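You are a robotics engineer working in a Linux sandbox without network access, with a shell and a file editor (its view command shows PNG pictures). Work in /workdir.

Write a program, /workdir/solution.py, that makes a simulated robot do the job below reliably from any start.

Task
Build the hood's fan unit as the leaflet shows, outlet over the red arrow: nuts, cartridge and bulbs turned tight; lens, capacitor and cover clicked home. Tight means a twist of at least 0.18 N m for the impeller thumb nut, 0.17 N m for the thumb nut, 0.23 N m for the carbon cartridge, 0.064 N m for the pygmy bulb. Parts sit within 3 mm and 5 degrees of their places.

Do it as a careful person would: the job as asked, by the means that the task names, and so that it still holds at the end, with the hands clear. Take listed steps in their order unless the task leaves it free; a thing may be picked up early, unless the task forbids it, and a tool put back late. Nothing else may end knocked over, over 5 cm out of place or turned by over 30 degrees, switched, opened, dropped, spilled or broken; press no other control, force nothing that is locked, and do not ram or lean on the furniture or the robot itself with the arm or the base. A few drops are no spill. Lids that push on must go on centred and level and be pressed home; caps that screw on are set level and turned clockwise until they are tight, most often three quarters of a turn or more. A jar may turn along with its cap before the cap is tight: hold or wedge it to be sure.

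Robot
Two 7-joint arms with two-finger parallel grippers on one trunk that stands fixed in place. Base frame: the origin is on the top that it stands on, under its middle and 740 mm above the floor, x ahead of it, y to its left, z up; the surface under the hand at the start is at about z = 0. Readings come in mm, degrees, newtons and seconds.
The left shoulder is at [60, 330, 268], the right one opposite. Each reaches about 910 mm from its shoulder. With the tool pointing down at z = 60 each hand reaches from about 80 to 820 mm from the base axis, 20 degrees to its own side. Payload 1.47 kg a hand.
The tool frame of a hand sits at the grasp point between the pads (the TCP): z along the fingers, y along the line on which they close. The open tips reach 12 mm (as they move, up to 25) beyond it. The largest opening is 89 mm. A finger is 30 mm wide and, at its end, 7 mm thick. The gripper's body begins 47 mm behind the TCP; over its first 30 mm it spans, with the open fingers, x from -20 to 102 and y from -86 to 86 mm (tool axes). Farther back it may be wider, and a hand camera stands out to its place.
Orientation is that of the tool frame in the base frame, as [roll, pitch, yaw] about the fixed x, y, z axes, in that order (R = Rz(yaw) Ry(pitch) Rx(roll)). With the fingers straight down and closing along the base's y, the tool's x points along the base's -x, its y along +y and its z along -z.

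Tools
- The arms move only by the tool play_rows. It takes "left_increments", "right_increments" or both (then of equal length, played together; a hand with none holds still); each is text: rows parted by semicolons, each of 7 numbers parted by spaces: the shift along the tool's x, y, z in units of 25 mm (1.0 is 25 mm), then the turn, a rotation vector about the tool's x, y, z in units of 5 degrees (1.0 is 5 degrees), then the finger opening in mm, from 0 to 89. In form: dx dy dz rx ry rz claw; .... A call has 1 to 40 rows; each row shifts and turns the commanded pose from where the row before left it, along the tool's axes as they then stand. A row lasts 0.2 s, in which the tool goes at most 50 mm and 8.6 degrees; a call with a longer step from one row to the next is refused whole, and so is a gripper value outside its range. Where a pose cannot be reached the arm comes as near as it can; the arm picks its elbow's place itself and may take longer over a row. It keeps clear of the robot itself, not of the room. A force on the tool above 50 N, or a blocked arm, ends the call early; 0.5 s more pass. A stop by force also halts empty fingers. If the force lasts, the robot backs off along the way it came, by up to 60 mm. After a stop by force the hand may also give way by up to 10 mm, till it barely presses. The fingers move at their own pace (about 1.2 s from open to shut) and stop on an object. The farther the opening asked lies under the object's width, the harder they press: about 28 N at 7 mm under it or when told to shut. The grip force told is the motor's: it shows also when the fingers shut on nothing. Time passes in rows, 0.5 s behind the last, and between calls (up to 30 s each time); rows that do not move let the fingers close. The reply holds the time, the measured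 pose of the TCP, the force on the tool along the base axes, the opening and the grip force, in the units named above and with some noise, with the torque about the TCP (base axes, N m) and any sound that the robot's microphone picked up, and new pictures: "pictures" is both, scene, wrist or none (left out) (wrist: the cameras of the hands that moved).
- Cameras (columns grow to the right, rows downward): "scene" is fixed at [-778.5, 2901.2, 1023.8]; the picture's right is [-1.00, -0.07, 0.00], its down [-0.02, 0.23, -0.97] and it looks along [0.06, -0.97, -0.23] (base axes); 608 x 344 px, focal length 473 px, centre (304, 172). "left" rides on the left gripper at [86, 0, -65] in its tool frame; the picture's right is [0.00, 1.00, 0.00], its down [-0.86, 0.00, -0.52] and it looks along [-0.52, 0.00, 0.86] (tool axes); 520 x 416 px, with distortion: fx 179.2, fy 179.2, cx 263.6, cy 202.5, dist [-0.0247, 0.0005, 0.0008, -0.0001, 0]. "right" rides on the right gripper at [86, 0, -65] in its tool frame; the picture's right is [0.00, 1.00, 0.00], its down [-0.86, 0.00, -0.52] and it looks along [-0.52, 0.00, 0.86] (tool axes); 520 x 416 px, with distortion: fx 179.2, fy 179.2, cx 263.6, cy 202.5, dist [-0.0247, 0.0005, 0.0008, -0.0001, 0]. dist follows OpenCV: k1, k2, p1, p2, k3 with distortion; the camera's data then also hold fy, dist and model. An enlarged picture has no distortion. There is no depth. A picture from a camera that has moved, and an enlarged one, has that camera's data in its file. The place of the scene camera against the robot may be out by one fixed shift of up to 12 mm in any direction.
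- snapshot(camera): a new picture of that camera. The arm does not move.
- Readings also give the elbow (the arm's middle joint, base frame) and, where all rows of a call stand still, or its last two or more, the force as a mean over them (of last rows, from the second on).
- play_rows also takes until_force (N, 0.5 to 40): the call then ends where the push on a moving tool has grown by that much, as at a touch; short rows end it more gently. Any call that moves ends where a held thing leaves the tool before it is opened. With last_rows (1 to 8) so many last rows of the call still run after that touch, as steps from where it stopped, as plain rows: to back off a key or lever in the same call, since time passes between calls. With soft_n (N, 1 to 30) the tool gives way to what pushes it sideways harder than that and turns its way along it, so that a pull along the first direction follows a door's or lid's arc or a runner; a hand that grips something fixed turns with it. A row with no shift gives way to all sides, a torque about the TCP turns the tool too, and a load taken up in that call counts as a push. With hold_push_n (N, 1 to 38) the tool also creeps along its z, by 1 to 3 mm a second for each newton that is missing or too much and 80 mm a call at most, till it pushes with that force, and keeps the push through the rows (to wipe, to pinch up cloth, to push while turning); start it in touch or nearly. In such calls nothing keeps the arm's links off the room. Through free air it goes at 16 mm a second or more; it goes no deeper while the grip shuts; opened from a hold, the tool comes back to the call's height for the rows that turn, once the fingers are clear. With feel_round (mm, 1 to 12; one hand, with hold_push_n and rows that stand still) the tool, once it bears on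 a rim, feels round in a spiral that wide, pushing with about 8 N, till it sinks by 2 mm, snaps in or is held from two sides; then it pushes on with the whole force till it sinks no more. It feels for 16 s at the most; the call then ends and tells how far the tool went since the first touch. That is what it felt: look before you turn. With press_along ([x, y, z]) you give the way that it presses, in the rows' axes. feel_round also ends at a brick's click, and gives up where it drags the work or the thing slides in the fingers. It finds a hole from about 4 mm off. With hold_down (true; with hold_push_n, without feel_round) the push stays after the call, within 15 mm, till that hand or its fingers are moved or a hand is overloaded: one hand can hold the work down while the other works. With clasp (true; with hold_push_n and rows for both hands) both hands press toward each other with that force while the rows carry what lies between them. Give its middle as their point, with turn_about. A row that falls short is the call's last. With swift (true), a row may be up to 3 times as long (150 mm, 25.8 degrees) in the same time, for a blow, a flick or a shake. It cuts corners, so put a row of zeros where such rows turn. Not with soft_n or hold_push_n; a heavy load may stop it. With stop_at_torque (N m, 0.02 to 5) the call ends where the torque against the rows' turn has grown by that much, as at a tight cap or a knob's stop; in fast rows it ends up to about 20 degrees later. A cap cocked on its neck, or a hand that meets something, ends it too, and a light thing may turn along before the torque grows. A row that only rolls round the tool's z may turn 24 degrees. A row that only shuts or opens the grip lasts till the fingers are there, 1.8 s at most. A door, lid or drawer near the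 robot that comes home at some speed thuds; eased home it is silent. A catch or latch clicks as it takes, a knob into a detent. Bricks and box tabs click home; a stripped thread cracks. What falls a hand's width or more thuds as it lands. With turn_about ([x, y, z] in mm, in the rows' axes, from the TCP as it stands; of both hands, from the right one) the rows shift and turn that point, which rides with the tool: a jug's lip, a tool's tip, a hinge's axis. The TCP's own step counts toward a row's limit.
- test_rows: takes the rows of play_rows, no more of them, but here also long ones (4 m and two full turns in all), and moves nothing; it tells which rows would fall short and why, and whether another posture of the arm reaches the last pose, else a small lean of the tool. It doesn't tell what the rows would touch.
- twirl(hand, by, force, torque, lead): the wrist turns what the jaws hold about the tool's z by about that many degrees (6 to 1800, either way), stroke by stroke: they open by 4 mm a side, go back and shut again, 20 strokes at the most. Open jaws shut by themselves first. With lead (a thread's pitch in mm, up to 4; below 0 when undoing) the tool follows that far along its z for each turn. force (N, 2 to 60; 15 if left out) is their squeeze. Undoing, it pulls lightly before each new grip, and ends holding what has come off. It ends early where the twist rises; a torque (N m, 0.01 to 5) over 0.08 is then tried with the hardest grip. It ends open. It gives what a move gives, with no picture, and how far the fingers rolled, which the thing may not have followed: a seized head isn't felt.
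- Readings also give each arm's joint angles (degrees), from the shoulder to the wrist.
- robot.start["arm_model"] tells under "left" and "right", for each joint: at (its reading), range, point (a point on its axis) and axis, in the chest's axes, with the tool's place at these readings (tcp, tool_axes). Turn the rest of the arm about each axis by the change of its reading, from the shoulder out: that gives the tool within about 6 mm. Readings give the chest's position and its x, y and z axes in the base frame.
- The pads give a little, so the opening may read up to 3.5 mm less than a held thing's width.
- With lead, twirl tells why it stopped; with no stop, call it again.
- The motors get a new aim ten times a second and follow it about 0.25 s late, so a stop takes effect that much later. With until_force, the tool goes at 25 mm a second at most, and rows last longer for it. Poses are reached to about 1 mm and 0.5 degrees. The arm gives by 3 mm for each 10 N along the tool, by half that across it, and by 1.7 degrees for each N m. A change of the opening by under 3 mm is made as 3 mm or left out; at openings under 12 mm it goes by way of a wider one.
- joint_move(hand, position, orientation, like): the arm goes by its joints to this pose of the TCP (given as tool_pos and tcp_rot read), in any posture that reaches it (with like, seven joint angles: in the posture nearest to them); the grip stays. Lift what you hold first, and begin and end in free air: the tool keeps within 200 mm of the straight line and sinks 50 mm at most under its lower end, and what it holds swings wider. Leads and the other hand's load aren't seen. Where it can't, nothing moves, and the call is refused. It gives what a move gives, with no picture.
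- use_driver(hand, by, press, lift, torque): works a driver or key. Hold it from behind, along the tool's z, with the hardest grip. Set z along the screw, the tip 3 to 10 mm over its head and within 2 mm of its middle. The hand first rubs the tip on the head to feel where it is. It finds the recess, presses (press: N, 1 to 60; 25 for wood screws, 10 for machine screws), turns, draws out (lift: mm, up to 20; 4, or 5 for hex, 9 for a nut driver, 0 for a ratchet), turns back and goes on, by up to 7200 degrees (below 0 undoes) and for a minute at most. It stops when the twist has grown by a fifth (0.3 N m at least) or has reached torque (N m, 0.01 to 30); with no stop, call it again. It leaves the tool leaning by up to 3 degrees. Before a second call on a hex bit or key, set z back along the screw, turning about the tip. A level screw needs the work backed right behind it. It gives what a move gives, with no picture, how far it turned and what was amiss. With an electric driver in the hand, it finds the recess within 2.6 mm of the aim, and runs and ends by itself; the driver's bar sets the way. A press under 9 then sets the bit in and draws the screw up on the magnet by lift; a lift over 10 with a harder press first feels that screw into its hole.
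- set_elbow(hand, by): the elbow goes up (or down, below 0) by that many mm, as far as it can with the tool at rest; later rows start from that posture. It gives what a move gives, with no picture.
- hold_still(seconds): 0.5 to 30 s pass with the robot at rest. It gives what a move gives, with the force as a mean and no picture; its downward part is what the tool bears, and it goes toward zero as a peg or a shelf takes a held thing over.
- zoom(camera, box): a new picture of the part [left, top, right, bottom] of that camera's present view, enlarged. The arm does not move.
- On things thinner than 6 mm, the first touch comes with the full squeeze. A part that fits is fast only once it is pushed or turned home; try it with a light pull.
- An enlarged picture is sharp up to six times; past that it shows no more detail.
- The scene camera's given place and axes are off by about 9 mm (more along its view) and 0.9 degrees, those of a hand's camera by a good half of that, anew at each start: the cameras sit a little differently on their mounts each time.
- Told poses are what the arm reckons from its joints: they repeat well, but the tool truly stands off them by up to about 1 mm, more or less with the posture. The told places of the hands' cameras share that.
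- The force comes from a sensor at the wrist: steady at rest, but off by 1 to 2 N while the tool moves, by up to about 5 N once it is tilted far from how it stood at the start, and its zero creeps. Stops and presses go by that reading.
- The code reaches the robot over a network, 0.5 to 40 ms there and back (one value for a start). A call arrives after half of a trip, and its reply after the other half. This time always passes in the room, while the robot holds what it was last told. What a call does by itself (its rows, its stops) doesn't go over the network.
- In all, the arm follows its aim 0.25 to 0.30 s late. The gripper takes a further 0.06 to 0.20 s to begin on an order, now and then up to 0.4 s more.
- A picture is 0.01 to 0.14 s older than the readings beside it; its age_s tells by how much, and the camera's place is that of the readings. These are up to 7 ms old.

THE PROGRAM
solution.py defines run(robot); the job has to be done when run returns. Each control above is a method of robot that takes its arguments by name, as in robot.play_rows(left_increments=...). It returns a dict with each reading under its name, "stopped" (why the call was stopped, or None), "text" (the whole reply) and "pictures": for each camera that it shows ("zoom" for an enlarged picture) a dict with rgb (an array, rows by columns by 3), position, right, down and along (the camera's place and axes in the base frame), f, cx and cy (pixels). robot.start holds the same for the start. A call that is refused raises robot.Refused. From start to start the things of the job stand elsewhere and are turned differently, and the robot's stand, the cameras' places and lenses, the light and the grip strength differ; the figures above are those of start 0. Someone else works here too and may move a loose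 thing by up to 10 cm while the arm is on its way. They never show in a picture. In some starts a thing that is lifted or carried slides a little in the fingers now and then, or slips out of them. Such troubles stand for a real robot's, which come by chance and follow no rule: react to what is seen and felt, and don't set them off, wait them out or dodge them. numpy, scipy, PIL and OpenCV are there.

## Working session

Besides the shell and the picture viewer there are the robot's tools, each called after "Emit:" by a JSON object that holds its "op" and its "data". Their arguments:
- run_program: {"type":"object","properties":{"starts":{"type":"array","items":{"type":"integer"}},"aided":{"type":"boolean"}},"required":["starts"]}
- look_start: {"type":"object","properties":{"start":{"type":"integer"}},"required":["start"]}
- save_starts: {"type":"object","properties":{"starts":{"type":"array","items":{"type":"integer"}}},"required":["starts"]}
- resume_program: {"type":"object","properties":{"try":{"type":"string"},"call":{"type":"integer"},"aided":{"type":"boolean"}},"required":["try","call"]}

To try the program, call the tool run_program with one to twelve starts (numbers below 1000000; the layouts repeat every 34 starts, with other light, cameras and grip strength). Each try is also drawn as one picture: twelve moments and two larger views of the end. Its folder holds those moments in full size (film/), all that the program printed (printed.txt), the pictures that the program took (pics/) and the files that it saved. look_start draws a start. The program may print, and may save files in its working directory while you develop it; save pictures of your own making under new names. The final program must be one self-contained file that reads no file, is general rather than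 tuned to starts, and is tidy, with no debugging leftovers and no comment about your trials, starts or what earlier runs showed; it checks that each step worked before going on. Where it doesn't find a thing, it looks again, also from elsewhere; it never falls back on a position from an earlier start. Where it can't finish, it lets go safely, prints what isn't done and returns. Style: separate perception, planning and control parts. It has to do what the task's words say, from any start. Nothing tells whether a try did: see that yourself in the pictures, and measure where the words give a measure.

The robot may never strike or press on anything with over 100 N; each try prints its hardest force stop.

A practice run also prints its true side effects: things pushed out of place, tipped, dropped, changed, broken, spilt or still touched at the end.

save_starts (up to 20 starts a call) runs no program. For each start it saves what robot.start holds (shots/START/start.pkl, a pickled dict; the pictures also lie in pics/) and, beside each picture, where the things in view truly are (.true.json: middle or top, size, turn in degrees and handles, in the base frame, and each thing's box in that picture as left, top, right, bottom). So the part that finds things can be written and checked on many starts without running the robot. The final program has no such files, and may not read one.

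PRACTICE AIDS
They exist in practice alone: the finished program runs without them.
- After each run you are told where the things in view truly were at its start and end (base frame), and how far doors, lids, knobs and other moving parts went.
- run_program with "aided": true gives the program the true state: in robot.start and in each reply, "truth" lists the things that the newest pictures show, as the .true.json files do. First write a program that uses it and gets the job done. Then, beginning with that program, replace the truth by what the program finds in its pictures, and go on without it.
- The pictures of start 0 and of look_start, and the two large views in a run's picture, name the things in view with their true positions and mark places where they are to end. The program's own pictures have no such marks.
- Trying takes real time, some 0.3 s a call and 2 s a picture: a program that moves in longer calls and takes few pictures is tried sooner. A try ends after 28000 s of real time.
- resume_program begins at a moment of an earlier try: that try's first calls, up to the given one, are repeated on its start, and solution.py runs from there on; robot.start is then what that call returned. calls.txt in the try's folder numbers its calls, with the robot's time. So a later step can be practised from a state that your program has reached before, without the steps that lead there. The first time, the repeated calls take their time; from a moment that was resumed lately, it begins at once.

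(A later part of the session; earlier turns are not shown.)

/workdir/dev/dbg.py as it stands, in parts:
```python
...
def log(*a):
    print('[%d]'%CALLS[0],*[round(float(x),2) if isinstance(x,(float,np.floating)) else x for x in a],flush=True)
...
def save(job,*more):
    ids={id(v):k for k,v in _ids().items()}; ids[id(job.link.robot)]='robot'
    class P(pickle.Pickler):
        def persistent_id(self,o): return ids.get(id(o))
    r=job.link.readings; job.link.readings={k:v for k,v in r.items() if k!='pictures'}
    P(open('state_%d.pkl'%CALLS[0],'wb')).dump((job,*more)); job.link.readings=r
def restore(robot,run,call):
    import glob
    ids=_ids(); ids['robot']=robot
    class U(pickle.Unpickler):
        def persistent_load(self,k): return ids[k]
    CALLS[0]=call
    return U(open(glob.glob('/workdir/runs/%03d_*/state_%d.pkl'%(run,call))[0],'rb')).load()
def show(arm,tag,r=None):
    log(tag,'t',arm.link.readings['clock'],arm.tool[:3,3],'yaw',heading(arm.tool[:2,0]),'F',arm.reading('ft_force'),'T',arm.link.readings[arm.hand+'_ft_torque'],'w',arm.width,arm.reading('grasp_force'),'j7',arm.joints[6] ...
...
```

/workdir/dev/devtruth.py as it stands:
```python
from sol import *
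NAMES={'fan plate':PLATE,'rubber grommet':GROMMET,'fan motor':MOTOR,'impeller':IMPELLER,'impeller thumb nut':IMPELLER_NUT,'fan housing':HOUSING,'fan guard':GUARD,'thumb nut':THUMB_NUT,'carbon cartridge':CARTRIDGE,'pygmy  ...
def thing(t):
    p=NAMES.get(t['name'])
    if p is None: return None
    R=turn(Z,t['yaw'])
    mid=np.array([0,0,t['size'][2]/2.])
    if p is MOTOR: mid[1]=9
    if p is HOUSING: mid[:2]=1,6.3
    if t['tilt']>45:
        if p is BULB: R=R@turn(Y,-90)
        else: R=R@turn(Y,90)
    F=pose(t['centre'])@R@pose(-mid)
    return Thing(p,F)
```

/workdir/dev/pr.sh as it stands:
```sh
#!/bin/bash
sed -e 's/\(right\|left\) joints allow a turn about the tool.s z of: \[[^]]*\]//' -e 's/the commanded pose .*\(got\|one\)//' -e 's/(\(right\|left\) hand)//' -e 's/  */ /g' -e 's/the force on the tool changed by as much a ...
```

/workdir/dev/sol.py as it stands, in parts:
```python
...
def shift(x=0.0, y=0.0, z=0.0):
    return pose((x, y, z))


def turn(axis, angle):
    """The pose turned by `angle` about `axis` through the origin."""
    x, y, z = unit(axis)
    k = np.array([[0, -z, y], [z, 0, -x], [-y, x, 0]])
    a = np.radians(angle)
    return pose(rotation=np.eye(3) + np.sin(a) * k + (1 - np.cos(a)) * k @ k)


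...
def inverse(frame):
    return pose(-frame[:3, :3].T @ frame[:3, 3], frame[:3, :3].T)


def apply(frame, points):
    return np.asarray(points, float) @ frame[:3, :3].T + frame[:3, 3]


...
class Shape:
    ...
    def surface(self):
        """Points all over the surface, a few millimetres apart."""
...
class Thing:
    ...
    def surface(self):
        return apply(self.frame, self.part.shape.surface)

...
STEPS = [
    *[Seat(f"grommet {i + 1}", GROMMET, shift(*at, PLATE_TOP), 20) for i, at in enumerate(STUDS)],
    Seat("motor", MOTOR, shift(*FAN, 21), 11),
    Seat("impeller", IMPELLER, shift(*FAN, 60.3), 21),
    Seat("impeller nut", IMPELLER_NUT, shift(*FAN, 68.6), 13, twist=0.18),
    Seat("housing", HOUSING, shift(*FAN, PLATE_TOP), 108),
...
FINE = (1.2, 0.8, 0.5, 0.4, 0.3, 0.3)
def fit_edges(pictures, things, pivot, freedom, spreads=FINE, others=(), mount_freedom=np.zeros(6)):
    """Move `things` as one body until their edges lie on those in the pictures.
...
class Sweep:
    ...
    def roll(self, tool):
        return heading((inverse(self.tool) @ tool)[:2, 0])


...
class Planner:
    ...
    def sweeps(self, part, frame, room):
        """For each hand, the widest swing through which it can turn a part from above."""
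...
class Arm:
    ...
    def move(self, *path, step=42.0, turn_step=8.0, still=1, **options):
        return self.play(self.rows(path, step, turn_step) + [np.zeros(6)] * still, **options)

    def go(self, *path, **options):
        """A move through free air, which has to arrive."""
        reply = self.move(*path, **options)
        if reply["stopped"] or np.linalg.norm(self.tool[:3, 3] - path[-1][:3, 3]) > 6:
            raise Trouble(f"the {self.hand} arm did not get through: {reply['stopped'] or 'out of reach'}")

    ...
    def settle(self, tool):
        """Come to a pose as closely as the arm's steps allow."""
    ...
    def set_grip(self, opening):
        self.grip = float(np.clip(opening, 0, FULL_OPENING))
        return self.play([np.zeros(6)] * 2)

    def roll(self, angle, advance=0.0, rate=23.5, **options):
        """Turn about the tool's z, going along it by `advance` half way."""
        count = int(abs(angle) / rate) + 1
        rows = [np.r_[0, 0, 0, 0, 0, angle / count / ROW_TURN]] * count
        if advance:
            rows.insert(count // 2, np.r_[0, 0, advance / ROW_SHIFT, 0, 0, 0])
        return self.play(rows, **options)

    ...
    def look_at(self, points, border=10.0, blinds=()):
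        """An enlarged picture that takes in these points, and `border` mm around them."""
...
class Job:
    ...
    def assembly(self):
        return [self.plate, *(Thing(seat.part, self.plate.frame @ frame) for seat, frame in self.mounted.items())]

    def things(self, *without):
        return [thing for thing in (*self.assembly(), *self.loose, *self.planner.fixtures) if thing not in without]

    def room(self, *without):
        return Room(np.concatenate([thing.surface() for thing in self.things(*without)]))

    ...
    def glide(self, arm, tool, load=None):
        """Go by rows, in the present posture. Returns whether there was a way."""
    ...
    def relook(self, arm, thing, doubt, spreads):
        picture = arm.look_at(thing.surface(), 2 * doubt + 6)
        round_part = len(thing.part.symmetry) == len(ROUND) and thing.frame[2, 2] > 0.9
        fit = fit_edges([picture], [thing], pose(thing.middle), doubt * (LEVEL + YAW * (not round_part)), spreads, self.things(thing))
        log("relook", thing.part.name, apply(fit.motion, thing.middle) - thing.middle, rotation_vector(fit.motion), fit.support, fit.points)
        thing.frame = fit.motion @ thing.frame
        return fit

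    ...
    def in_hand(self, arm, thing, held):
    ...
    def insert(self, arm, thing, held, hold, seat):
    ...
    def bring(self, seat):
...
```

```bash
cd /workdir; dev/pr.sh 021_start16;  cat > solution.py <<'E'
import sys,time; sys.path.insert(0,'/workdir/dev')
from dbg import *
def run(robot):
    job,arm,th,hold,tool=restore(robot,20,439); job.link.readings=robot.start; seat=STEPS[11]
    goal=job.plate.frame@seat.frame; g=seat.part.grasps[0]
    sw=[s for s in job.planner.sweeps(seat.part,goal,job.room(th))]; log([(s.hand,s.first,s.last,s.cost) for s in sw])
    sw=[s for s in sw if s.hand==arm.hand][0]
    def h():
        p=arm.look_at(th.surface(),12); f=sol.fit_edges([p],[th],th.frame,[1,1,3,0,0,0],(3,2,1.5,*FINE),job.things(th)); th.frame=f.motion@th.frame; log('height',th.frame[:3,3]-goal[:3,3],f.support); return th.frame[2,3]-goal[2,3]
    z=h(); total=0
    arm.set_grip(g.opening); arm.go(shift(z=60)@arm.aim); job.glide(arm,shift(z=z+40)@sw.tool@turn(Z,sw.first))
    wide = arm.look_at(job.plate.surface(), 0); close=arm.look_at(th.surface(),40)
    fit = sol.fit_edges([close, wide], job.assembly(), job.plate.frame, [1.5, 1.5, 0.5, 0, 0, 0.3], (2, 1.5, *FINE), [th])
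    log('plate',apply(fit.motion,goal[:3,3])-goal[:3,3],fit.support); sw.tool=fit.motion@sw.tool; goal=fit.motion@goal; job.plate.frame=fit.motion@job.plate.frame
    for i in range(7):
        arm.settle(shift(z=z)@sw.tool@turn(Z,sw.first)); z=h(); show(arm,'free')
        save(job,arm,th,sw)
        arm.set_grip(g.width-9); show(arm,'gripped')
        n=2 if i<2 else 12
        for k in range(n):
            r=arm.roll((sw.last-sw.first)/n,rate=8); total+=(sw.last-sw.first)/n; show(arm,'roll %d'%total,r)
        arm.set_grip(g.width+9); z=h()
        arm.roll(sw.first-sw.last)
E
```

```text
[359] free t 698.6 [373. -53.8 137.9] yaw 97.7 F [1.1 0. 0.1] T [0.0, 0.16, 0.02] w 33.9 0.1 j7 -57.3
[360] gripped t 700.0 [372.2 -53.9 138. ] yaw 97.7 F [1.1 0.2 0.4] T [-0.04, 0.22, 0.03] w 25.0 23.0 j7 -57.3
[361] fine t 700.8 [372.2 -53.9 138. ] yaw 93.0 F [ 1. -0.2 0.1] T [0.01, 0.17, 0.07] w 25.0 22.8 j7 -52.7 
[362] fine t 701.5 [372.2 -53.9 137.9] yaw 88.2 F [ 0.8 -0.1 0.4] T [-0.01, 0.14, 0.06] w 25.0 21.8 j7 -48.0 
[363] fine t 702.3 [372.1 -53.9 137.9] yaw 83.1 F [ 1.2 -0.3 0.2] T [0.01, 0.18, 0.1] w 25.0 22.5 j7 -42.9 
[364] fine t 703.1 [372.1 -53.9 137.9] yaw 78.2 F [ 1.4 -0.6 0.2] T [0.02, 0.21, 0.12] w 25.0 23.1 j7 -38.1 
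[365] fine t 703.9 [372.1 -53.9 137.9] yaw 73.4 F [1.5 0. 0. ] T [-0.01, 0.22, 0.15] w 25.0 22.5 j7 -33.3 
[366] fine t 704.6 [372.1 -53.7 137.9] yaw 68.2 F [1.3 0.2 0.2] T [0.0, 0.14, 0.14] w 25.0 22.4 j7 -28.2 
[367] fine t 705.4 [372.1 -53.7 137.9] yaw 63.2 F [ 0.9 -0.2 0.1] T [0.05, 0.16, 0.09] w 25.0 22.8 j7 -23.2 
[368] fine t 706.8 [372.1 -53.7 137.8] yaw 57.8 F [ 1.1 -0.1 0.3] T [-0.02, 0.13, 0.04] w 24.6 27.6 j7 -17.7 
[369] fine t 707.5 [372.1 -53.6 137.8] yaw 53.4 F [1.3 0.3 0.1] T [-0.01, 0.16, 0.19] w 24.2 26.5 j7 -13.3 
[370] fine t 708.3 [372.2 -53.5 137.8] yaw 48.2 F [ 1.3 0.1 -0.2] T [0.03, 0.14, 0.23] w 24.6 27.0 j7 -8.1 
[371] fine t 709.1 [372.2 -53.5 137.8] yaw 43.3 F [ 1.2 -0.4 0. ] T [0.12, 0.17, 0.26] w 24.6 26.8 j7 -3.2 
[372] fine t 709.9 [372.3 -53.4 137.8] yaw 38.5 F [ 1.7 -0.1 0.2] T [0.04, 0.2, 0.37] w 24.6 26.8 j7 1.6 
[373] fine t 710.6 [372.1 -53.6 137.8] yaw 33.5 F [ 0. -1.1 0.2] T [0.05, 0.22, 0.26] w 25.0 27.8 j7 6.5 
[374] fine t 712.2 [372. -53.7 137.8] yaw 28.1 F [ 1.8 -0.1 0.2] T [0.07, 0.18, 0.01] w 25.0 28.4 j7 11.9 
[375] fine t 713.0 [371.9 -53.7 137.9] yaw 23.0 F [ 1.1 -0.1 -0.1] T [-0.01, 0.18, 0.18] w 25.0 27.8 j7 17.1 
[376] fine t 713.8 [372.1 -53.6 138. ] yaw 17.9 F [-0.3 -0.7 0.1] T [0.07, 0.28, 0.09] w 25.0 27.6 j7 22.1 
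[377] fine t 714.6 [372.3 -53.5 138.1] yaw 13.2 F [1.8 0.2 0.2] T [0.02, 0.15, 0.16] w 24.6 26.7 j7 26.8 
[378] fine t 715.4 [372.3 -53.5 138.3] yaw 8.5 F [ 1.4 -0.5 0.2] T [0.02, 0.2, 0.26] w 24.6 27.4 j7 31.5 
[379] fine t 716.2 [372.2 -53.6 138.4] yaw 3.5 F [1.8 0.4 0.1] T [0.03, 0.19, 0.26] w 25.0 28.2 j7 36.6 
[380] fine t 717.0 [372.1 -53.6 138.5] yaw -1.6 F [1.7 0. 0.2] T [0.08, 0.18, 0.23] w 25.0 28.0 j7 41.7 
[381] fine t 717.7 [372. -53.7 138.5] yaw -6.8 F [1.4 0.5 0.1] T [-0.02, 0.17, 0.19] w 25.0 28.3 j7 46.9 
[382] fine t 719.3 [372.2 -53.7 138.7] yaw -11.9 F [-0.1 -1.7 2.7] T [-0.05, 0.19, 0.07] w 25.0 27.6 j7 51.9 
[383] fine t 720.1 [372.7 -53.8 138.8] yaw -16.8 F [ 0.7 -0.9 3.3] T [-0.05, 0.2, 0.13] w 24.6 27.3 j7 56.9 
[384] fine t 720.9 [372.1 -53.5 138.6] yaw -21.5 F [ 1.1 -0.5 3.1] T [0.03, 0.23, 0.29] w 24.6 26.7 j7 61.6 
[385] fine t 721.6 [372.1 -53.4 138.4] yaw -26.6 F [1.2 0.3 0.7] T [0.02, 0.14, 0.29] w 25.0 27.5 j7 66.6 
[386] fine t 722.4 [372. -53.3 138.4] yaw -31.7 F [ 0.9 -0.5 0.7] T [0.02, 0.2, 0.26] w 25.0 28.6 j7 71.6 
[387] fine t 723.2 [371.9 -53.3 138.4] yaw -36.9 F [1.2 0.1 1. ] T [0.04, 0.17, 0.19] w 25.0 27.6 j7 76.8 
[388] fine t 724.0 [371.9 -53.2 138.3] yaw -42.0 F [1.1 0. 0.7] T [-0.04, 0.21, 0.15] w 25.0 28.6 j7 81.8 
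[389] fine t 724.8 [372.5 -53.8 138.4] yaw -47.1 F [ 2.6 -0.2 -0.2] T [0.09, 0.13, 0.04] w 24.6 26.9 j7 86.7 
[390] fine t 725.5 [372.1 -53.4 138.4] yaw -51.6 F [ 1.4 -0.2 0.6] T [0.01, 0.17, 0.26] w 24.6 27.3 j7 91.3 
[393] twirl 0.25 t 752.4 [372.5 -53.9 137.6] yaw -25.1 F [ 1.3 -0.4 0. ] T [0.06, 0.2, 0.02] w 37.4 0.1 j7 65.2 fingers rolled: 58.0 strokes: 4 stopped: the twist at the wrist rose to the torque asked for
[394] twirl 0.35 t 772.4 [372.4 -53.7 137. ] yaw -24.6 F [ 1.6 -0.3 0.1] T [0.05, 0.23, 0.01] w 37.4 0.0 j7 64.8 fingers rolled: 180.0 strokes: 3
[395] twirl 0.50 t 793.4 [372.1 -53.5 137. ] yaw -23.9 F [ 1.5 -0.1 0.2] T [0.02, 0.23, 0.02] w 37.4 0.0 j7 63.6 fingers rolled: 180.0 strokes: 3
[396] twirl 0.80 t 823.0 [372.1 -53.5 136. ] yaw -24.2 F [ 1.5 -0.2 0.2] T [0.04, 0.23, 0.02] w 37.4 0.0 j7 64.2 fingers rolled: 180.0 strokes: 5
```

Emit:
{"op": "resume_program", "data": {"try": "020_start16", "call": 439}}

```text
start 16: the program ran to its end; ended at 929 s after 115 calls; force stops 0; side effects: none; picture: runs/022_start16/film.png
truly, at the start (base frame, mm): fan plate middle [344.0, -10.0, 60.0], turned -90.0 degrees; rubber grommet middle [336.0, 261.0, 5.0], turned -156.0 degrees; rubber grommet middle [274.0, 233.0, 5.0], turned -170.0 degrees; fan motor middle [119.0, 104.0, 30.0], turned 158.0 degrees; impeller middle [235.0, 472.0, 18.0], turned -174.0 degrees; fan housing middle [484.0, 450.0, 45.0], turned 74.0 degrees; fan guard middle [249.0, -288.0, 11.0], turned -20.0 degrees; impeller thumb nut middle [172.0, 217.0, 14.0], turned 71.0 degrees; thumb nut middle [309.0, -429.0, 9.0], turned -105.0 degrees; thumb nut middle [181.0, -14.0, 9.0], turned 68.0 degrees; carbon cartridge middle [484.0, -255.0, 20.0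], turned -90.0 degrees; pygmy bulb middle [453.0, 209.0, 13.0], turned -164.0 degrees; pygmy bulb middle [645.0, 225.0, 13.0], turned -135.0 degrees; lamp lens middle [488.0, -450.0, 25.0], turned -149.0 degrees; capacitor middle [503.0, -153.0, 12.0], turned 151.0 degrees; terminal cover middle [511.0, -17.0, 11.0], turned -81.0 degrees
truly, at the end (base frame, mm): fan plate middle [344.0, -10.0, 60.0], turned -90.0 degrees; fan housing middle [378.0, 35.0, 57.0], turned -90.0 degrees; fan guard middle [372.0, 35.0, 113.0], turned -90.0 degrees; carbon cartridge middle [372.0, 35.0, 128.0], turned -115.0 degrees; pygmy bulb middle [337.0, -122.0, 51.0], turned 16.0 degrees; lamp lens middle [488.0, -450.0, 25.0], turned -149.0 degrees; capacitor middle [503.0, -153.0, 12.0], turned 151.0 degrees; bulb holder middle [521.0, 80.0, 10.0], turned -90.0 degrees; leaflet middle [662.0, -50.0, 133.0], turned -92.0 degrees; large flame cap middle [344.0, -565.0, 5.0], turned -90.0 degrees
ght [1.38 0.96 2.47] 0.93
[538] height [0.71 1.08 2.17] 0.86
[538] free t 910.7 [ 336.1 -122.8   78.3] yaw -57.8 F [-0.2 -0.1 -0.3] T [0.03, -0.03, -0.02] w 34.7 0.1 j7 29.7
[539] gripped t 912.9 [ 337.  -122.    78.6] yaw -57.7 F [ 2.7  1.  -0.2] T [-0.01, 0.02, -0.02] w 26.1 27.9 j7 29.8
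[540] roll 730 t 913.9 [ 336.8 -121.5   78.4] yaw -66.6 F [0.9 2.8 0.6] T [0.08, -0.11, 0.38] w 25.7 27.1 j7 21.4 left joints allow a turn about the tool's z of: [210.0, -180.0]
[541] roll 740 t 914.9 [ 336.5 -121.3   78.3] yaw -77.1 F [1.5 4.7 0.7] T [0.01, -0.06, 0.34] w 25.7 26.6 j7 11.9 left joints allow a turn about the tool's z of: [200.0, -190.0]
[542] roll 750 t 915.8 [ 336.7 -122.    78.1] yaw -86.9 F [ 2.5  1.2 -0.4] T [0.02, 0.0, 0.41] w 25.7 27.4 j7 2.8 left joints allow a turn about the tool's z of: [190.0, -200.0]
[543] roll 760 t 916.8 [ 336.8 -122.2   78. ] yaw -97.2 F [ 2.6  1.8 -0.3] T [0.03, -0.06, 0.28] w 25.7 27.6 j7 -6.5 left joints allow a turn about the tool's z of: [180.0, -210.0]
[544] roll 770 t 917.8 [ 336.6 -122.4   77.9] yaw -106.7 F [ 2.5  1.1 -0.7] T [-0.02, -0.03, 0.45] w 25.7 27.9 j7 -15.1 left joints allow a turn about the tool's z of: [170.0, -220.0]
[545] roll 780 t 918.8 [ 336.4 -122.7   77.5] yaw -116.9 F [ 2.8  0.2 -0.5] T [0.05, 0.01, 0.35] w 25.7 27.6 j7 -24.7 left joints allow a turn about the tool's z of: [160.0, -230.0]
[546] roll 790 t 919.7 [ 336.4 -122.5   77.5] yaw -126.7 F [ 2.5 -0.7 -0.4] T [-0.02, -0.07, 0.4] w 26.1 27.0 j7 -33.5 left joints allow a turn about the tool's z of: [150.0, -240.0]
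[547] roll 800 t 920.7 [ 336.  -122.6   77.4] yaw -137.1 F [ 1.2  0.5 -0.1] T [-0.03, 0.01, 0.4] w 25.7 27.6 j7 -43.2 left joints allow a turn about the tool's z of: [140.0, -250.0]
[548] roll 810 t 921.7 [ 335.5 -122.8   77.8] yaw -146.9 F [ 0.1 -0.1 -0.8] T [0.0, 0.01, 0.39] w 26.1 27.3 j7 -52.5 left joints allow a turn about the tool's z of: [130.0, -260.0]
[549] roll 820 t 923.5 [ 335.4 -122.6   77.7] yaw -157.2 F [ 0.1 -0.4 -0.2] T [-0.04, 0.04, 0.36] w 25.7 27.2 j7 -62.3 left joints allow a turn about the tool's z of: [120.0, -270.0]
[550] roll 830 t 924.5 [ 336.2 -121.9   77.6] yaw -167.0 F [ 0.3 -0.4 -0.4] T [0.07, 0.03, 0.32] w 25.7 27.1 j7 -71.4 left joints allow a turn about the tool's z of: [110.0, -280.0]
[551] roll 840 t 925.4 [ 335.  -121.9   77.5] yaw -176.7 F [-0.4  0.3 -0.5] T [0.08, 0.01, 0.42] w 25.7 27.6 j7 -80.7 left joints allow a turn about the tool's z of: [100.0, -290.0]
[553] height [1.42 1.11 2.62] 0.93
```

```bash
cd /workdir; dev/pr.sh 022_start16
```

```text
[439] [('right', np.int64(-90), np.int64(40), np.float64(4.28650446203974)), ('left', np.int64(0), np.int64(120), np.float64(4.618785741455397))]
[440] height [0.7 0.22 8.1 ] 1.0
[446] plate [-0.11 -0.02 0.46] 0.9
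[449] height [0.65 1.07 6.36] 0.79
[449] free t 816.5 [ 335.6 -123. 84.3] yaw -57.6 F [ 0.2 0.1 -0.8] T [-0.02, 0.03, -0.01] w 42.1 0.0 j7 28.9
[450] gripped t 818.7 [ 337.1 -122.2 84.5] yaw -57.5 F [ 2.4 1.3 -0.6] T [-0.05, 0.0, -0.01] w 26.1 27.3 j7 29.0
[451] roll 60 t 820.9 [ 336.9 -122.1 84. ] yaw -117.7 F [ 3.1 0.9 -0.9] T [0.11, -0.2, -0.01] w 26.1 27.4 j7 -26.1 
[452] roll 120 t 823.1 [ 336.7 -122. 83.5] yaw -177.6 F [ 3.2 -0.1 -0.8] T [-0.1, -0.04, 0.0] w 26.1 28.1 j7 -81.8 
[454] height [1.4 0.97 6.08] 0.89
[457] height [0.59 1.19 5.28] 0.85
[457] free t 827.3 [ 335.9 -122.8 82.8] yaw -57.5 F [-0.1 0. -1.2] T [0.0, 0.0, -0.02] w 34.3 0.0 j7 28.7
[458] gripped t 828.8 [ 336.9 -122.2 83.1] yaw -57.4 F [ 2. 1.6 -0.4] T [0.06, -0.05, 0.0] w 25.7 22.2 j7 28.8
[459] roll 180 t 831.0 [ 336.8 -122. 82.7] yaw -117.6 F [ 2.8 0.8 -0.9] T [0.05, 0.01, 0.0] w 25.7 22.5 j7 -25.6 
[460] roll 240 t 833.1 [ 336.7 -121.8 82. ] yaw -177.5 F [ 2.5 0.5 -1.2] T [0.07, -0.08, -0.01] w 25.7 22.4 j7 -81.8 
[462] height [1.52 1.09 4.99] 0.93
[465] height [0.68 1.01 4.63] 0.83
[465] free t 837.4 [ 335.8 -122.7 80.9] yaw -57.8 F [ 0.1 -0.1 -0.6] T [0.02, 0.02, -0.01] w 34.7 0.2 j7 29.1
[466] gripped t 839.0 [ 337. -122.3 81.1] yaw -57.7 F [1.9 1.4 0.2] T [0.06, -0.05, -0.01] w 26.1 22.7 j7 29.1
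[467] roll 250 t 840.5 [ 337. -122.2 81. ] yaw -67.5 F [ 2.1 1.1 -0.9] T [0.02, -0.03, 0.0] w 25.7 27.8 j7 20.1 
[468] roll 260 t 841.5 [ 336.9 -122.2 80.9] yaw -77.4 F [ 2.8 1.1 -0.6] T [-0.01, -0.03, 0.0] w 25.7 27.4 j7 11.0 
[469] roll 270 t 842.5 [ 336.9 -122.3 80.8] yaw -87.4 F [ 2.5 1.1 -0.5] T [0.05, 0.03, -0.01] w 25.7 27.8 j7 1.7 
[470] roll 280 t 843.5 [ 336.9 -122.3 80.8] yaw -97.3 F [ 3. 0.9 -0.8] T [0.05, 0.06, 0.0] w 25.7 27.2 j7 -7.0 
[471] roll 290 t 844.5 [ 336.9 -122.3 80.7] yaw -107.4 F [ 2.6 0.8 -0.7] T [0.02, 0.05, 0.0] w 25.7 28.1 j7 -16.5 
[472] roll 300 t 845.4 [ 336.9 -122.4 80.6] yaw -117.5 F [ 3. 0.1 -0.3] T [0.03, -0.07, 0.0] w 25.7 27.4 j7 -25.9 
[473] roll 310 t 846.4 [ 336.8 -122.4 80.6] yaw -127.7 F [ 3.6 -0.1 -0.8] T [0.04, 0.04, -0.01] w 25.7 27.5 j7 -34.9 
[474] roll 320 t 847.4 [ 336.7 -122.3 80.6] yaw -137.3 F [ 3.3 -0.4 -0.6] T [0.01, -0.01, 0.0] w 25.7 27.4 j7 -44.0 
[475] roll 330 t 848.4 [ 336.6 -122.3 80.5] yaw -147.3 F [ 2.6 0.3 -0.6] T [0.02, -0.06, -0.03] w 26.1 27.3 j7 -53.3 
[476] roll 340 t 849.4 [ 336.7 -122.2 80.5] yaw -157.3 F [ 3. 0.5 -0.8] T [0.06, -0.16, 0.01] w 26.1 27.6 j7 -62.9 
[477] roll 350 t 850.3 [ 336.6 -122.2 80.4] yaw -167.6 F [ 3. 0.7 -1. ] T [0.0, -0.1, 0.0] w 26.1 27.6 j7 -72.3 
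[478] roll 360 t 851.3 [ 336.7 -122.1 80.3] yaw -177.6 F [ 3.1 -0.4 -0.6] T [0.02, -0.17, 0.01] w 26.1 28.1 j7 -81.9 
[480] height [1.42 1.39 4.08] 0.93
[483] height [0.39 1.18 3.59] 0.81
[483] free t 855.5 [ 336.2 -122.9 80.1] yaw -57.7 F [-0.2 -0.1 -0.9] T [0.02, -0.02, -0.02] w 34.3 0.0 j7 29.2
[484] gripped t 857.3 [ 336.9 -122.4 80.3] yaw -57.6 F [ 2. 1.7 -0.2] T [0.01, -0.05, -0.01] w 26.1 22.5 j7 29.2
[485] roll 370 t 858.3 [ 336.8 -122.4 80.2] yaw -67.4 F [ 2.1 -0.1 -0.5] T [0.1, -0.04, 0.0] w 26.1 22.4 j7 20.3 
[486] roll 380 t 859.3 [ 336.8 -122.4 80.2] yaw -77.6 F [ 3. 0.9 -0.5] T [0.03, 0.01, -0.01] w 26.1 22.1 j7 10.9 
[487] roll 390 t 860.2 [ 336.7 -122.4 80.1] yaw -87.4 F [ 2.3 0.5 -0.5] T [0.05, -0.04, 0.0] w 26.1 22.4 j7 1.9 
[488] roll 400 t 861.2 [ 336.7 -122.4 80. ] yaw -97.4 F [ 3.1 1.1 -0.6] T [0.03, -0.01, -0.01] w 26.1 22.0 j7 -6.8 
[489] roll 410 t 862.2 [ 336.6 -122.4 80. ] yaw -107.4 F [ 3.3 -0.9 -0.6] T [0.02, 0.06, -0.02] w 26.1 22.8 j7 -16.1 
[490] roll 420 t 863.2 [ 336.6 -122.3 79.9] yaw -117.5 F [ 2.8 -0.3 -0.3] T [0.04, -0.09, 0.0] w 26.1 22.0 j7 -25.5 
[491] roll 430 t 864.3 [ 336.5 -122.3 79.8] yaw -127.7 F [ 4. -1. -0.7] T [0.0, 0.05, 0.0] w 26.1 22.1 j7 -35.0 
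[492] roll 440 t 865.2 [ 336.8 -122.1 79.7] yaw -137.3 F [ 3.1 -0.2 -0.8] T [0.05, -0.19, 0.0] w 26.1 22.4 j7 -43.8 
[493] roll 450 t 866.2 [ 336.8 -122. 79.7] yaw -147.6 F [ 3.2 -0.6 -0.8] T [0.04, -0.22, 0.0] w 26.1 22.8 j7 -53.5 
[494] roll 460 t 867.2 [ 336.7 -122.1 79.6] yaw -157.7 F [ 3.6 0.4 -0.6] T [-0.01, -0.01, -0.02] w 26.1 22.4 j7 -62.9 
[495] roll 470 t 868.2 [ 336.8 -121.9 79.5] yaw -167.5 F [ 2.9 -0.3 -0.8] T [0.05, -0.16, 0.0] w 26.1 22.6 j7 -71.9 
[496] roll 480 t 869.1 [ 336.8 -121.9 79.5] yaw -177.7 F [ 3.2 -0.1 -1. ] T [-0.01, -0.23, -0.01] w 26.1 22.3 j7 -81.6 
[498] height [1.07 1.22 3.18] 0.9
[501] height [0.53 1.13 2.39] 0.83
[501] free t 873.4 [ 335.4 -122.4 79.2] yaw -57.5 F [-0.2 0.3 -0.7] T [-0.03, -0.02, -0.02] w 34.7 0.1 j7 29.4
[502] gripped t 875.6 [ 336.6 -121.9 79.3] yaw -57.4 F [0.8 3.8 0.5] T [-0.05, -0.01, -0.02] w 25.7 27.7 j7 29.4
[503] roll 490 t 876.6 [ 336.6 -121.7 79.3] yaw -67.5 F [ 1.3 2.7 -0.2] T [0.18, 0.1, 0.01] w 25.7 27.5 j7 20.1 
[504] roll 500 t 877.6 [ 336.8 -121.9 79.2] yaw -77.4 F [1. 3.9 0.3] T [-0.02, 0.06, 0.0] w 25.7 27.2 j7 11.4 
[505] roll 510 t 878.6 [ 336.8 -121.8 79.2] yaw -87.4 F [0.9 2.9 0. ] T [0.04, 0.01, -0.01] w 25.7 27.9 j7 2.1 
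[506] roll 520 t 879.7 [ 336.9 -121.9 79.1] yaw -97.5 F [0.6 4.5 1.6] T [0.01, 0.06, 0.04] w 25.7 27.3 j7 -7.3 
[507] roll 530 t 880.6 [ 337. -121.9 79. ] yaw -107.3 F [1.1 3.4 0.1] T [-0.01, 0.03, 0.07] w 25.7 27.4 j7 -15.8 
[508] roll 540 t 881.6 [ 337. -121.9 79. ] yaw -117.5 F [ 2.7 2.9 -0.5] T [-0.01, 0.02, 0.09] w 25.7 27.7 j7 -25.3 
[509] roll 550 t 882.6 [ 336.8 -122.3 78.9] yaw -126.9 F [ 2.7 1.8 -0.2] T [0.03, -0.04, 0.4] w 26.1 28.0 j7 -34.2 
[510] roll 560 t 883.6 [ 336.4 -122.6 79.1] yaw -137.1 F [ 2.8 -0.2 -0.4] T [0.02, 0.03, 0.37] w 25.7 28.1 j7 -43.8 
[511] roll 570 t 884.6 [ 335.3 -123. 79.3] yaw -147.0 F [-0.4 0.3 -0.7] T [0.0, 0.0, 0.38] w 26.1 27.4 j7 -52.5 
[512] roll 580 t 885.5 [ 335.6 -122.5 79.1] yaw -156.7 F [-0.8 0.8 -0.4] T [-0.01, -0.04, 0.4] w 25.7 27.3 j7 -61.9 
[513] roll 590 t 886.5 [ 335.8 -122.2 79. ] yaw -167.2 F [-0.3 0.2 -0.4] T [0.03, -0.01, 0.34] w 26.1 28.0 j7 -71.9 
[514] roll 600 t 887.5 [ 336.5 -122. 79. ] yaw -176.6 F [ 2.3 -0.4 -0.6] T [-0.03, -0.01, 0.43] w 25.7 27.6 j7 -80.5 
[516] height [1.44 1.21 2.88] 0.93
[519] height [0.49 1.06 2.22] 0.85
[519] free t 891.9 [ 335.9 -122.8 79.5] yaw -57.6 F [ 0. 0.1 -0.3] T [0.0, -0.01, -0.01] w 34.3 0.2 j7 29.6
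[520] gripped t 893.5 [ 337.1 -122.5 79.6] yaw -57.6 F [2. 1.1 0. ] T [0.09, -0.05, -0.01] w 26.1 22.7 j7 29.6
[521] roll 610 t 894.5 [ 336.7 -121.6 79.7] yaw -67.0 F [1.6 3.1 1. ] T [0.1, -0.01, 0.36] w 25.7 22.6 j7 20.7 
[522] roll 620 t 895.5 [ 336.8 -122.1 79.7] yaw -76.8 F [ 2.1 2.8 -0.3] T [0.04, -0.02, 0.32] w 26.1 22.5 j7 11.8 
[523] roll 630 t 896.5 [ 337. -122.2 79.5] yaw -86.8 F [ 2.4 0.8 -0.7] T [0.05, 0.01, 0.38] w 25.7 22.5 j7 2.5 
[524] roll 640 t 897.4 [ 337. -122.1 79.4] yaw -97.1 F [ 2.3 2. -0.6] T [0.11, -0.16, 0.26] w 26.1 22.9 j7 -6.6 
[525] roll 650 t 898.4 [ 336.9 -122. 79.5] yaw -107.1 F [ 2.7 1.2 -0.7] T [0.03, 0.0, 0.37] w 26.1 22.0 j7 -15.6 
[526] roll 660 t 899.4 [ 336.7 -122.3 79.5] yaw -117.0 F [ 2.5 0.4 -0.7] T [0.05, -0.11, 0.3] w 25.7 22.9 j7 -24.9 
[527] roll 670 t 900.4 [ 336. -123.1 79.4] yaw -127.1 F [ 2.6 -1.8 -0.5] T [0.03, -0.02, 0.33] w 26.1 23.0 j7 -34.0 
[528] roll 680 t 901.3 [ 335.8 -122.9 79.4] yaw -137.0 F [ 2.3 -1.2 -0.5] T [-0.03, 0.03, 0.32] w 25.7 22.8 j7 -43.2 
[529] roll 690 t 902.3 [ 335.7 -122.7 79.4] yaw -147.1 F [ 0.4 0.6 -0.7] T [0.07, 0.01, 0.32] w 26.1 22.6 j7 -52.8 
[530] roll 700 t 903.3 [ 335.4 -122.7 79.7] yaw -156.8 F [-1.5 0.3 -0.2] T [0.03, 0.1, 0.34] w 25.7 22.5 j7 -62.1 
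[531] roll 710 t 904.4 [ 336.9 -122.1 79.6] yaw -167.1 F [ 1.6 0.9 -0.3] T [0.0, -0.01, 0.26] w 26.1 22.5 j7 -71.6 
[532] roll 720 t 905.4 [ 335.1 -122. 79.5] yaw -176.9 F [-0.9 1. -0.3] T [0.03, -0.05, 0.38] w 25.7 22.7 j7 -80.8 
[534] height [1.38 0.96 2.47] 0.93
[538] height [0.71 1.08 2.17] 0.86
[538] free t 910.7 [ 336.1 -122.8 78.3] yaw -57.8 F [-0.2 -0.1 -0.3] T [0.03, -0.03, -0.02] w 34.7 0.1 j7 29.7
[539] gripped t 912.9 [ 337. -122. 78.6] yaw -57.7 F [ 2.7 1. -0.2] T [-0.01, 0.02, -0.02] w 26.1 27.9 j7 29.8
[540] roll 730 t 913.9 [ 336.8 -121.5 78.4] yaw -66.6 F [0.9 2.8 0.6] T [0.08, -0.11, 0.38] w 25.7 27.1 j7 21.4 
[541] roll 740 t 914.9 [ 336.5 -121.3 78.3] yaw -77.1 F [1.5 4.7 0.7] T [0.01, -0.06, 0.34] w 25.7 26.6 j7 11.9 
[542] roll 750 t 915.8 [ 336.7 -122. 78.1] yaw -86.9 F [ 2.5 1.2 -0.4] T [0.02, 0.0, 0.41] w 25.7 27.4 j7 2.8 
[543] roll 760 t 916.8 [ 336.8 -122.2 78. ] yaw -97.2 F [ 2.6 1.8 -0.3] T [0.03, -0.06, 0.28] w 25.7 27.6 j7 -6.5 
[544] roll 770 t 917.8 [ 336.6 -122.4 77.9] yaw -106.7 F [ 2.5 1.1 -0.7] T [-0.02, -0.03, 0.45] w 25.7 27.9 j7 -15.1 
[545] roll 780 t 918.8 [ 336.4 -122.7 77.5] yaw -116.9 F [ 2.8 0.2 -0.5] T [0.05, 0.01, 0.35] w 25.7 27.6 j7 -24.7 
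[546] roll 790 t 919.7 [ 336.4 -122.5 77.5] yaw -126.7 F [ 2.5 -0.7 -0.4] T [-0.02, -0.07, 0.4] w 26.1 27.0 j7 -33.5 
[547] roll 800 t 920.7 [ 336. -122.6 77.4] yaw -137.1 F [ 1.2 0.5 -0.1] T [-0.03, 0.01, 0.4] w 25.7 27.6 j7 -43.2 
[548] roll 810 t 921.7 [ 335.5 -122.8 77.8] yaw -146.9 F [ 0.1 -0.1 -0.8] T [0.0, 0.01, 0.39] w 26.1 27.3 j7 -52.5 
[549] roll 820 t 923.5 [ 335.4 -122.6 77.7] yaw -157.2 F [ 0.1 -0.4 -0.2] T [-0.04, 0.04, 0.36] w 25.7 27.2 j7 -62.3 
[550] roll 830 t 924.5 [ 336.2 -121.9 77.6] yaw -167.0 F [ 0.3 -0.4 -0.4] T [0.07, 0.03, 0.32] w 25.7 27.1 j7 -71.4 
[551] roll 840 t 925.4 [ 335. -121.9 77.5] yaw -176.7 F [-0.4 0.3 -0.5] T [0.08, 0.01, 0.42] w 25.7 27.6 j7 -80.7 
[553] height [1.42 1.11 2.62] 0.93
```

```bash
cd /workdir && grep -il "sound\|crack\|click" runs/02*/printed.txt; cat > solution.py <<'E'
import sys,time; sys.path.insert(0,'/workdir/dev')
from dbg import *
def run(robot):
    job,arm,th,sw=restore(robot,22,538); CALLS[0]=554; job.link.readings=robot.start
    arm.aim=arm.tool; arm.grip=35
    arm.go(shift(z=60)@arm.aim,step=20); job.loose.remove(th); job.mounted[STEPS[11]]=STEPS[11].frame
    for seat in STEPS[13:]:
        save(job)
        arm,th,hold,tool=job.bring(seat); save(job,arm,th,hold,tool)
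        show(arm,'before'); arm.set_grip(0); show(arm,'shut')
        for f in (6,10,14,20,26,32):
            r=arm.move(shift(z=tool[2,3]-14-arm.tool[2,3])@arm.aim,step=2,until_force=f,still=0); show(arm,'click %d %.1f'%(f,arm.tool[2,3]-tool[2,3]),r)
        job.in_hand(arm,th,inverse(arm.tool)@job.plate.frame@seat.frame)
        log('above seat',th.frame[:3,3]-(job.plate.frame@seat.frame)[:3,3])
        arm.set_grip(hold.grasp.opening)
        arm.go(shift(z=60)@arm.aim,step=20)
        job.relook(arm,th,1.5,FINE)
        job.loose.remove(th); job.mounted[seat]=seat.frame
    save(job)
E
tail -2 runs/022_start16/calls.txt; ls runs/022_start16/*.pkl
```

```text
553 927.6 s zoom
554 929.5 s play_rows
runs/022_start16/state_449.pkl
runs/022_start16/state_457.pkl
runs/022_start16/state_465.pkl
runs/022_start16/state_483.pkl
runs/022_start16/state_501.pkl
runs/022_start16/state_519.pkl
runs/022_start16/state_538.pkl
```

Emit:
{"op": "resume_program", "data": {"try": "022_start16", "call": 554}}

```text
start 16: the program ran to its end; ended at 1151 s after 135 calls; force stops 0; side effects: none; picture: runs/023_start16/film.png
truly, at the start (base frame, mm): fan plate middle [344.0, -10.0, 60.0], turned -90.0 degrees; rubber grommet middle [336.0, 261.0, 5.0], turned -156.0 degrees; rubber grommet middle [274.0, 233.0, 5.0], turned -170.0 degrees; fan motor middle [119.0, 104.0, 30.0], turned 158.0 degrees; impeller middle [235.0, 472.0, 18.0], turned -174.0 degrees; fan housing middle [484.0, 450.0, 45.0], turned 74.0 degrees; fan guard middle [249.0, -288.0, 11.0], turned -20.0 degrees; impeller thumb nut middle [172.0, 217.0, 14.0], turned 71.0 degrees; thumb nut middle [309.0, -429.0, 9.0], turned -105.0 degrees; thumb nut middle [181.0, -14.0, 9.0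], turned 68.0 degrees; carbon cartridge middle [484.0, -255.0, 20.0], turned -90.0 degrees; pygmy bulb middle [453.0, 209.0, 13.0], turned -164.0 degrees; pygmy bulb middle [645.0, 225.0, 13.0], turned -135.0 degrees; lamp lens middle [488.0, -450.0, 25.0], turned -149.0 degrees; capacitor middle [503.0, -153.0, 12.0], turned 151.0 degrees; terminal cover middle [511.0, -17.0, 11.0], turned -81.0 degrees
truly, at the end (base frame, mm): fan plate middle [344.0, -10.0, 60.0], turned -90.0 degrees; fan housing middle [378.0, 35.0, 57.0], turned -90.0 degrees; fan guard middle [372.0, 35.0, 113.0], turned -90.0 degrees; thumb nut middle [372.0, -54.0, 115.0], turned 36.0 degrees; carbon cartridge middle [372.0, 35.0, 128.0], turned -115.0 degrees; pygmy bulb middle [337.0, -122.0, 51.0], turned 16.0 degrees; pygmy bulb middle [645.0, 225.0, 13.0], turned -135.0 degrees; lamp lens middle [455.0, -128.0, 64.0], turned -91.0 degrees; capacitor middle [254.0, -40.0, 38.0], turned -107.0 degrees; terminal cover middle [511.0, -17.0, 11.0], turned -81.0 degrees; leaflet middle [680.0, -50.0, 133.0], turned -93.0 degrees; bulb holder middle [521.0, 80.0, 10.0], turned -90.0 degrees
 1.21 -0.14 61.04] [ 1.  -0.8 -0.6] [ 0.13  0.06 -0.07]
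[678] in hand [-0.36 -0.38 -1.43] [-0.41  2.31 -0.35] 0.57 597
[678] part above seat [ 0.63 -0.72 64.62]
[678] before t 1128.6 [ 428.9 -122.7  142. ] yaw -179.3 F [ 1.  -0.8 -0.6] T [0.13, 0.06, -0.07] w 49.9 23.0 j7 -135.8
[679] shut t 1129.7 [ 427.9 -123.1  142. ] yaw -179.3 F [ 1.1 -1.1 -0.7] T [0.15, 0.1, -0.07] w 49.9 23.2 j7 -135.7
[680] click 6 59.9 t 1131.1 [ 428.1 -123.   140.9] yaw -179.3 F [ 1.  -0.9 -0.3] T [0.12, 0.08, -0.06] w 49.9 22.8 j7 -135.7 left joints allow a turn about the tool's z of: [50.0, -330.0] stopped in row 4 (left hand): the force on the tool changed by as much as was asked; the commanded pose now lies on the row's line, as far along as the tool got
[681] click 10 45.3 t 1134.0 [ 431.2 -122.5  126.3] yaw -179.2 F [ 1.4 -1.  -0.3] T [0.14, 0.11, -0.07] w 49.9 22.8 j7 -136.1 left joints allow a turn about the tool's z of: [50.0, -330.0] stopped in row 12 (left hand): the force on the tool changed by as much as was asked; the commanded pose now lies on the row's line, as far along as the tool got
[682] click 14 23.6 t 1138.0 [ 434.7 -122.   104.6] yaw -179.3 F [ 2.  -0.8  0.3] T [0.15, 0.13, -0.08] w 49.9 22.5 j7 -137.0 left joints allow a turn about the tool's z of: [60.0, -330.0] stopped in row 17 (left hand): the force on the tool changed by as much as was asked; the commanded pose now lies on the row's line, as far along as the tool got
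[683] click 20 21.3 t 1140.6 [ 439.3 -123.6  102.3] yaw -179.6 F [ 1.6 -0.8  0.3] T [0.16, 0.11, -0.11] w 49.9 22.7 j7 -137.3 left joints allow a turn about the tool's z of: [40.0, -330.0] stopped in row 10 (left hand): the force on the tool changed by as much as was asked; the commanded pose now lies on the row's line, as far along as the tool got
[684] click 26 16.7 t 1143.8 [ 446.5 -125.2   97.7] yaw -179.7 F [ 2.1 -0.7  0.4] T [0.16, 0.07, -0.09] w 49.9 23.4 j7 -137.5 left joints allow a turn about the tool's z of: [40.0, -330.0] stopped in row 14 (left hand): the force on the tool changed by as much as was asked; the commanded pose now lies on the row's line, as far along as the tool got
[685] click 32 2.7 t 1147.6 [ 457.6 -126.7   83.7] yaw -179.7 F [12.1 -0.4 20.7] T [0.33, 0.44, -0.19] w 49.9 23.8 j7 -138.1 left joints allow a turn about the tool's z of: [40.0, -330.0]
[686] in hand [ 0.32 -0.33  0.52] [1.23 1.42 0.73] 0.31 474
[686] above seat [-2.24 -1.92  1.71]
[689] relook lens [ 0.19 -0.66 -0.  ] [ 0.   -0.    0.74] 0.2 483
```

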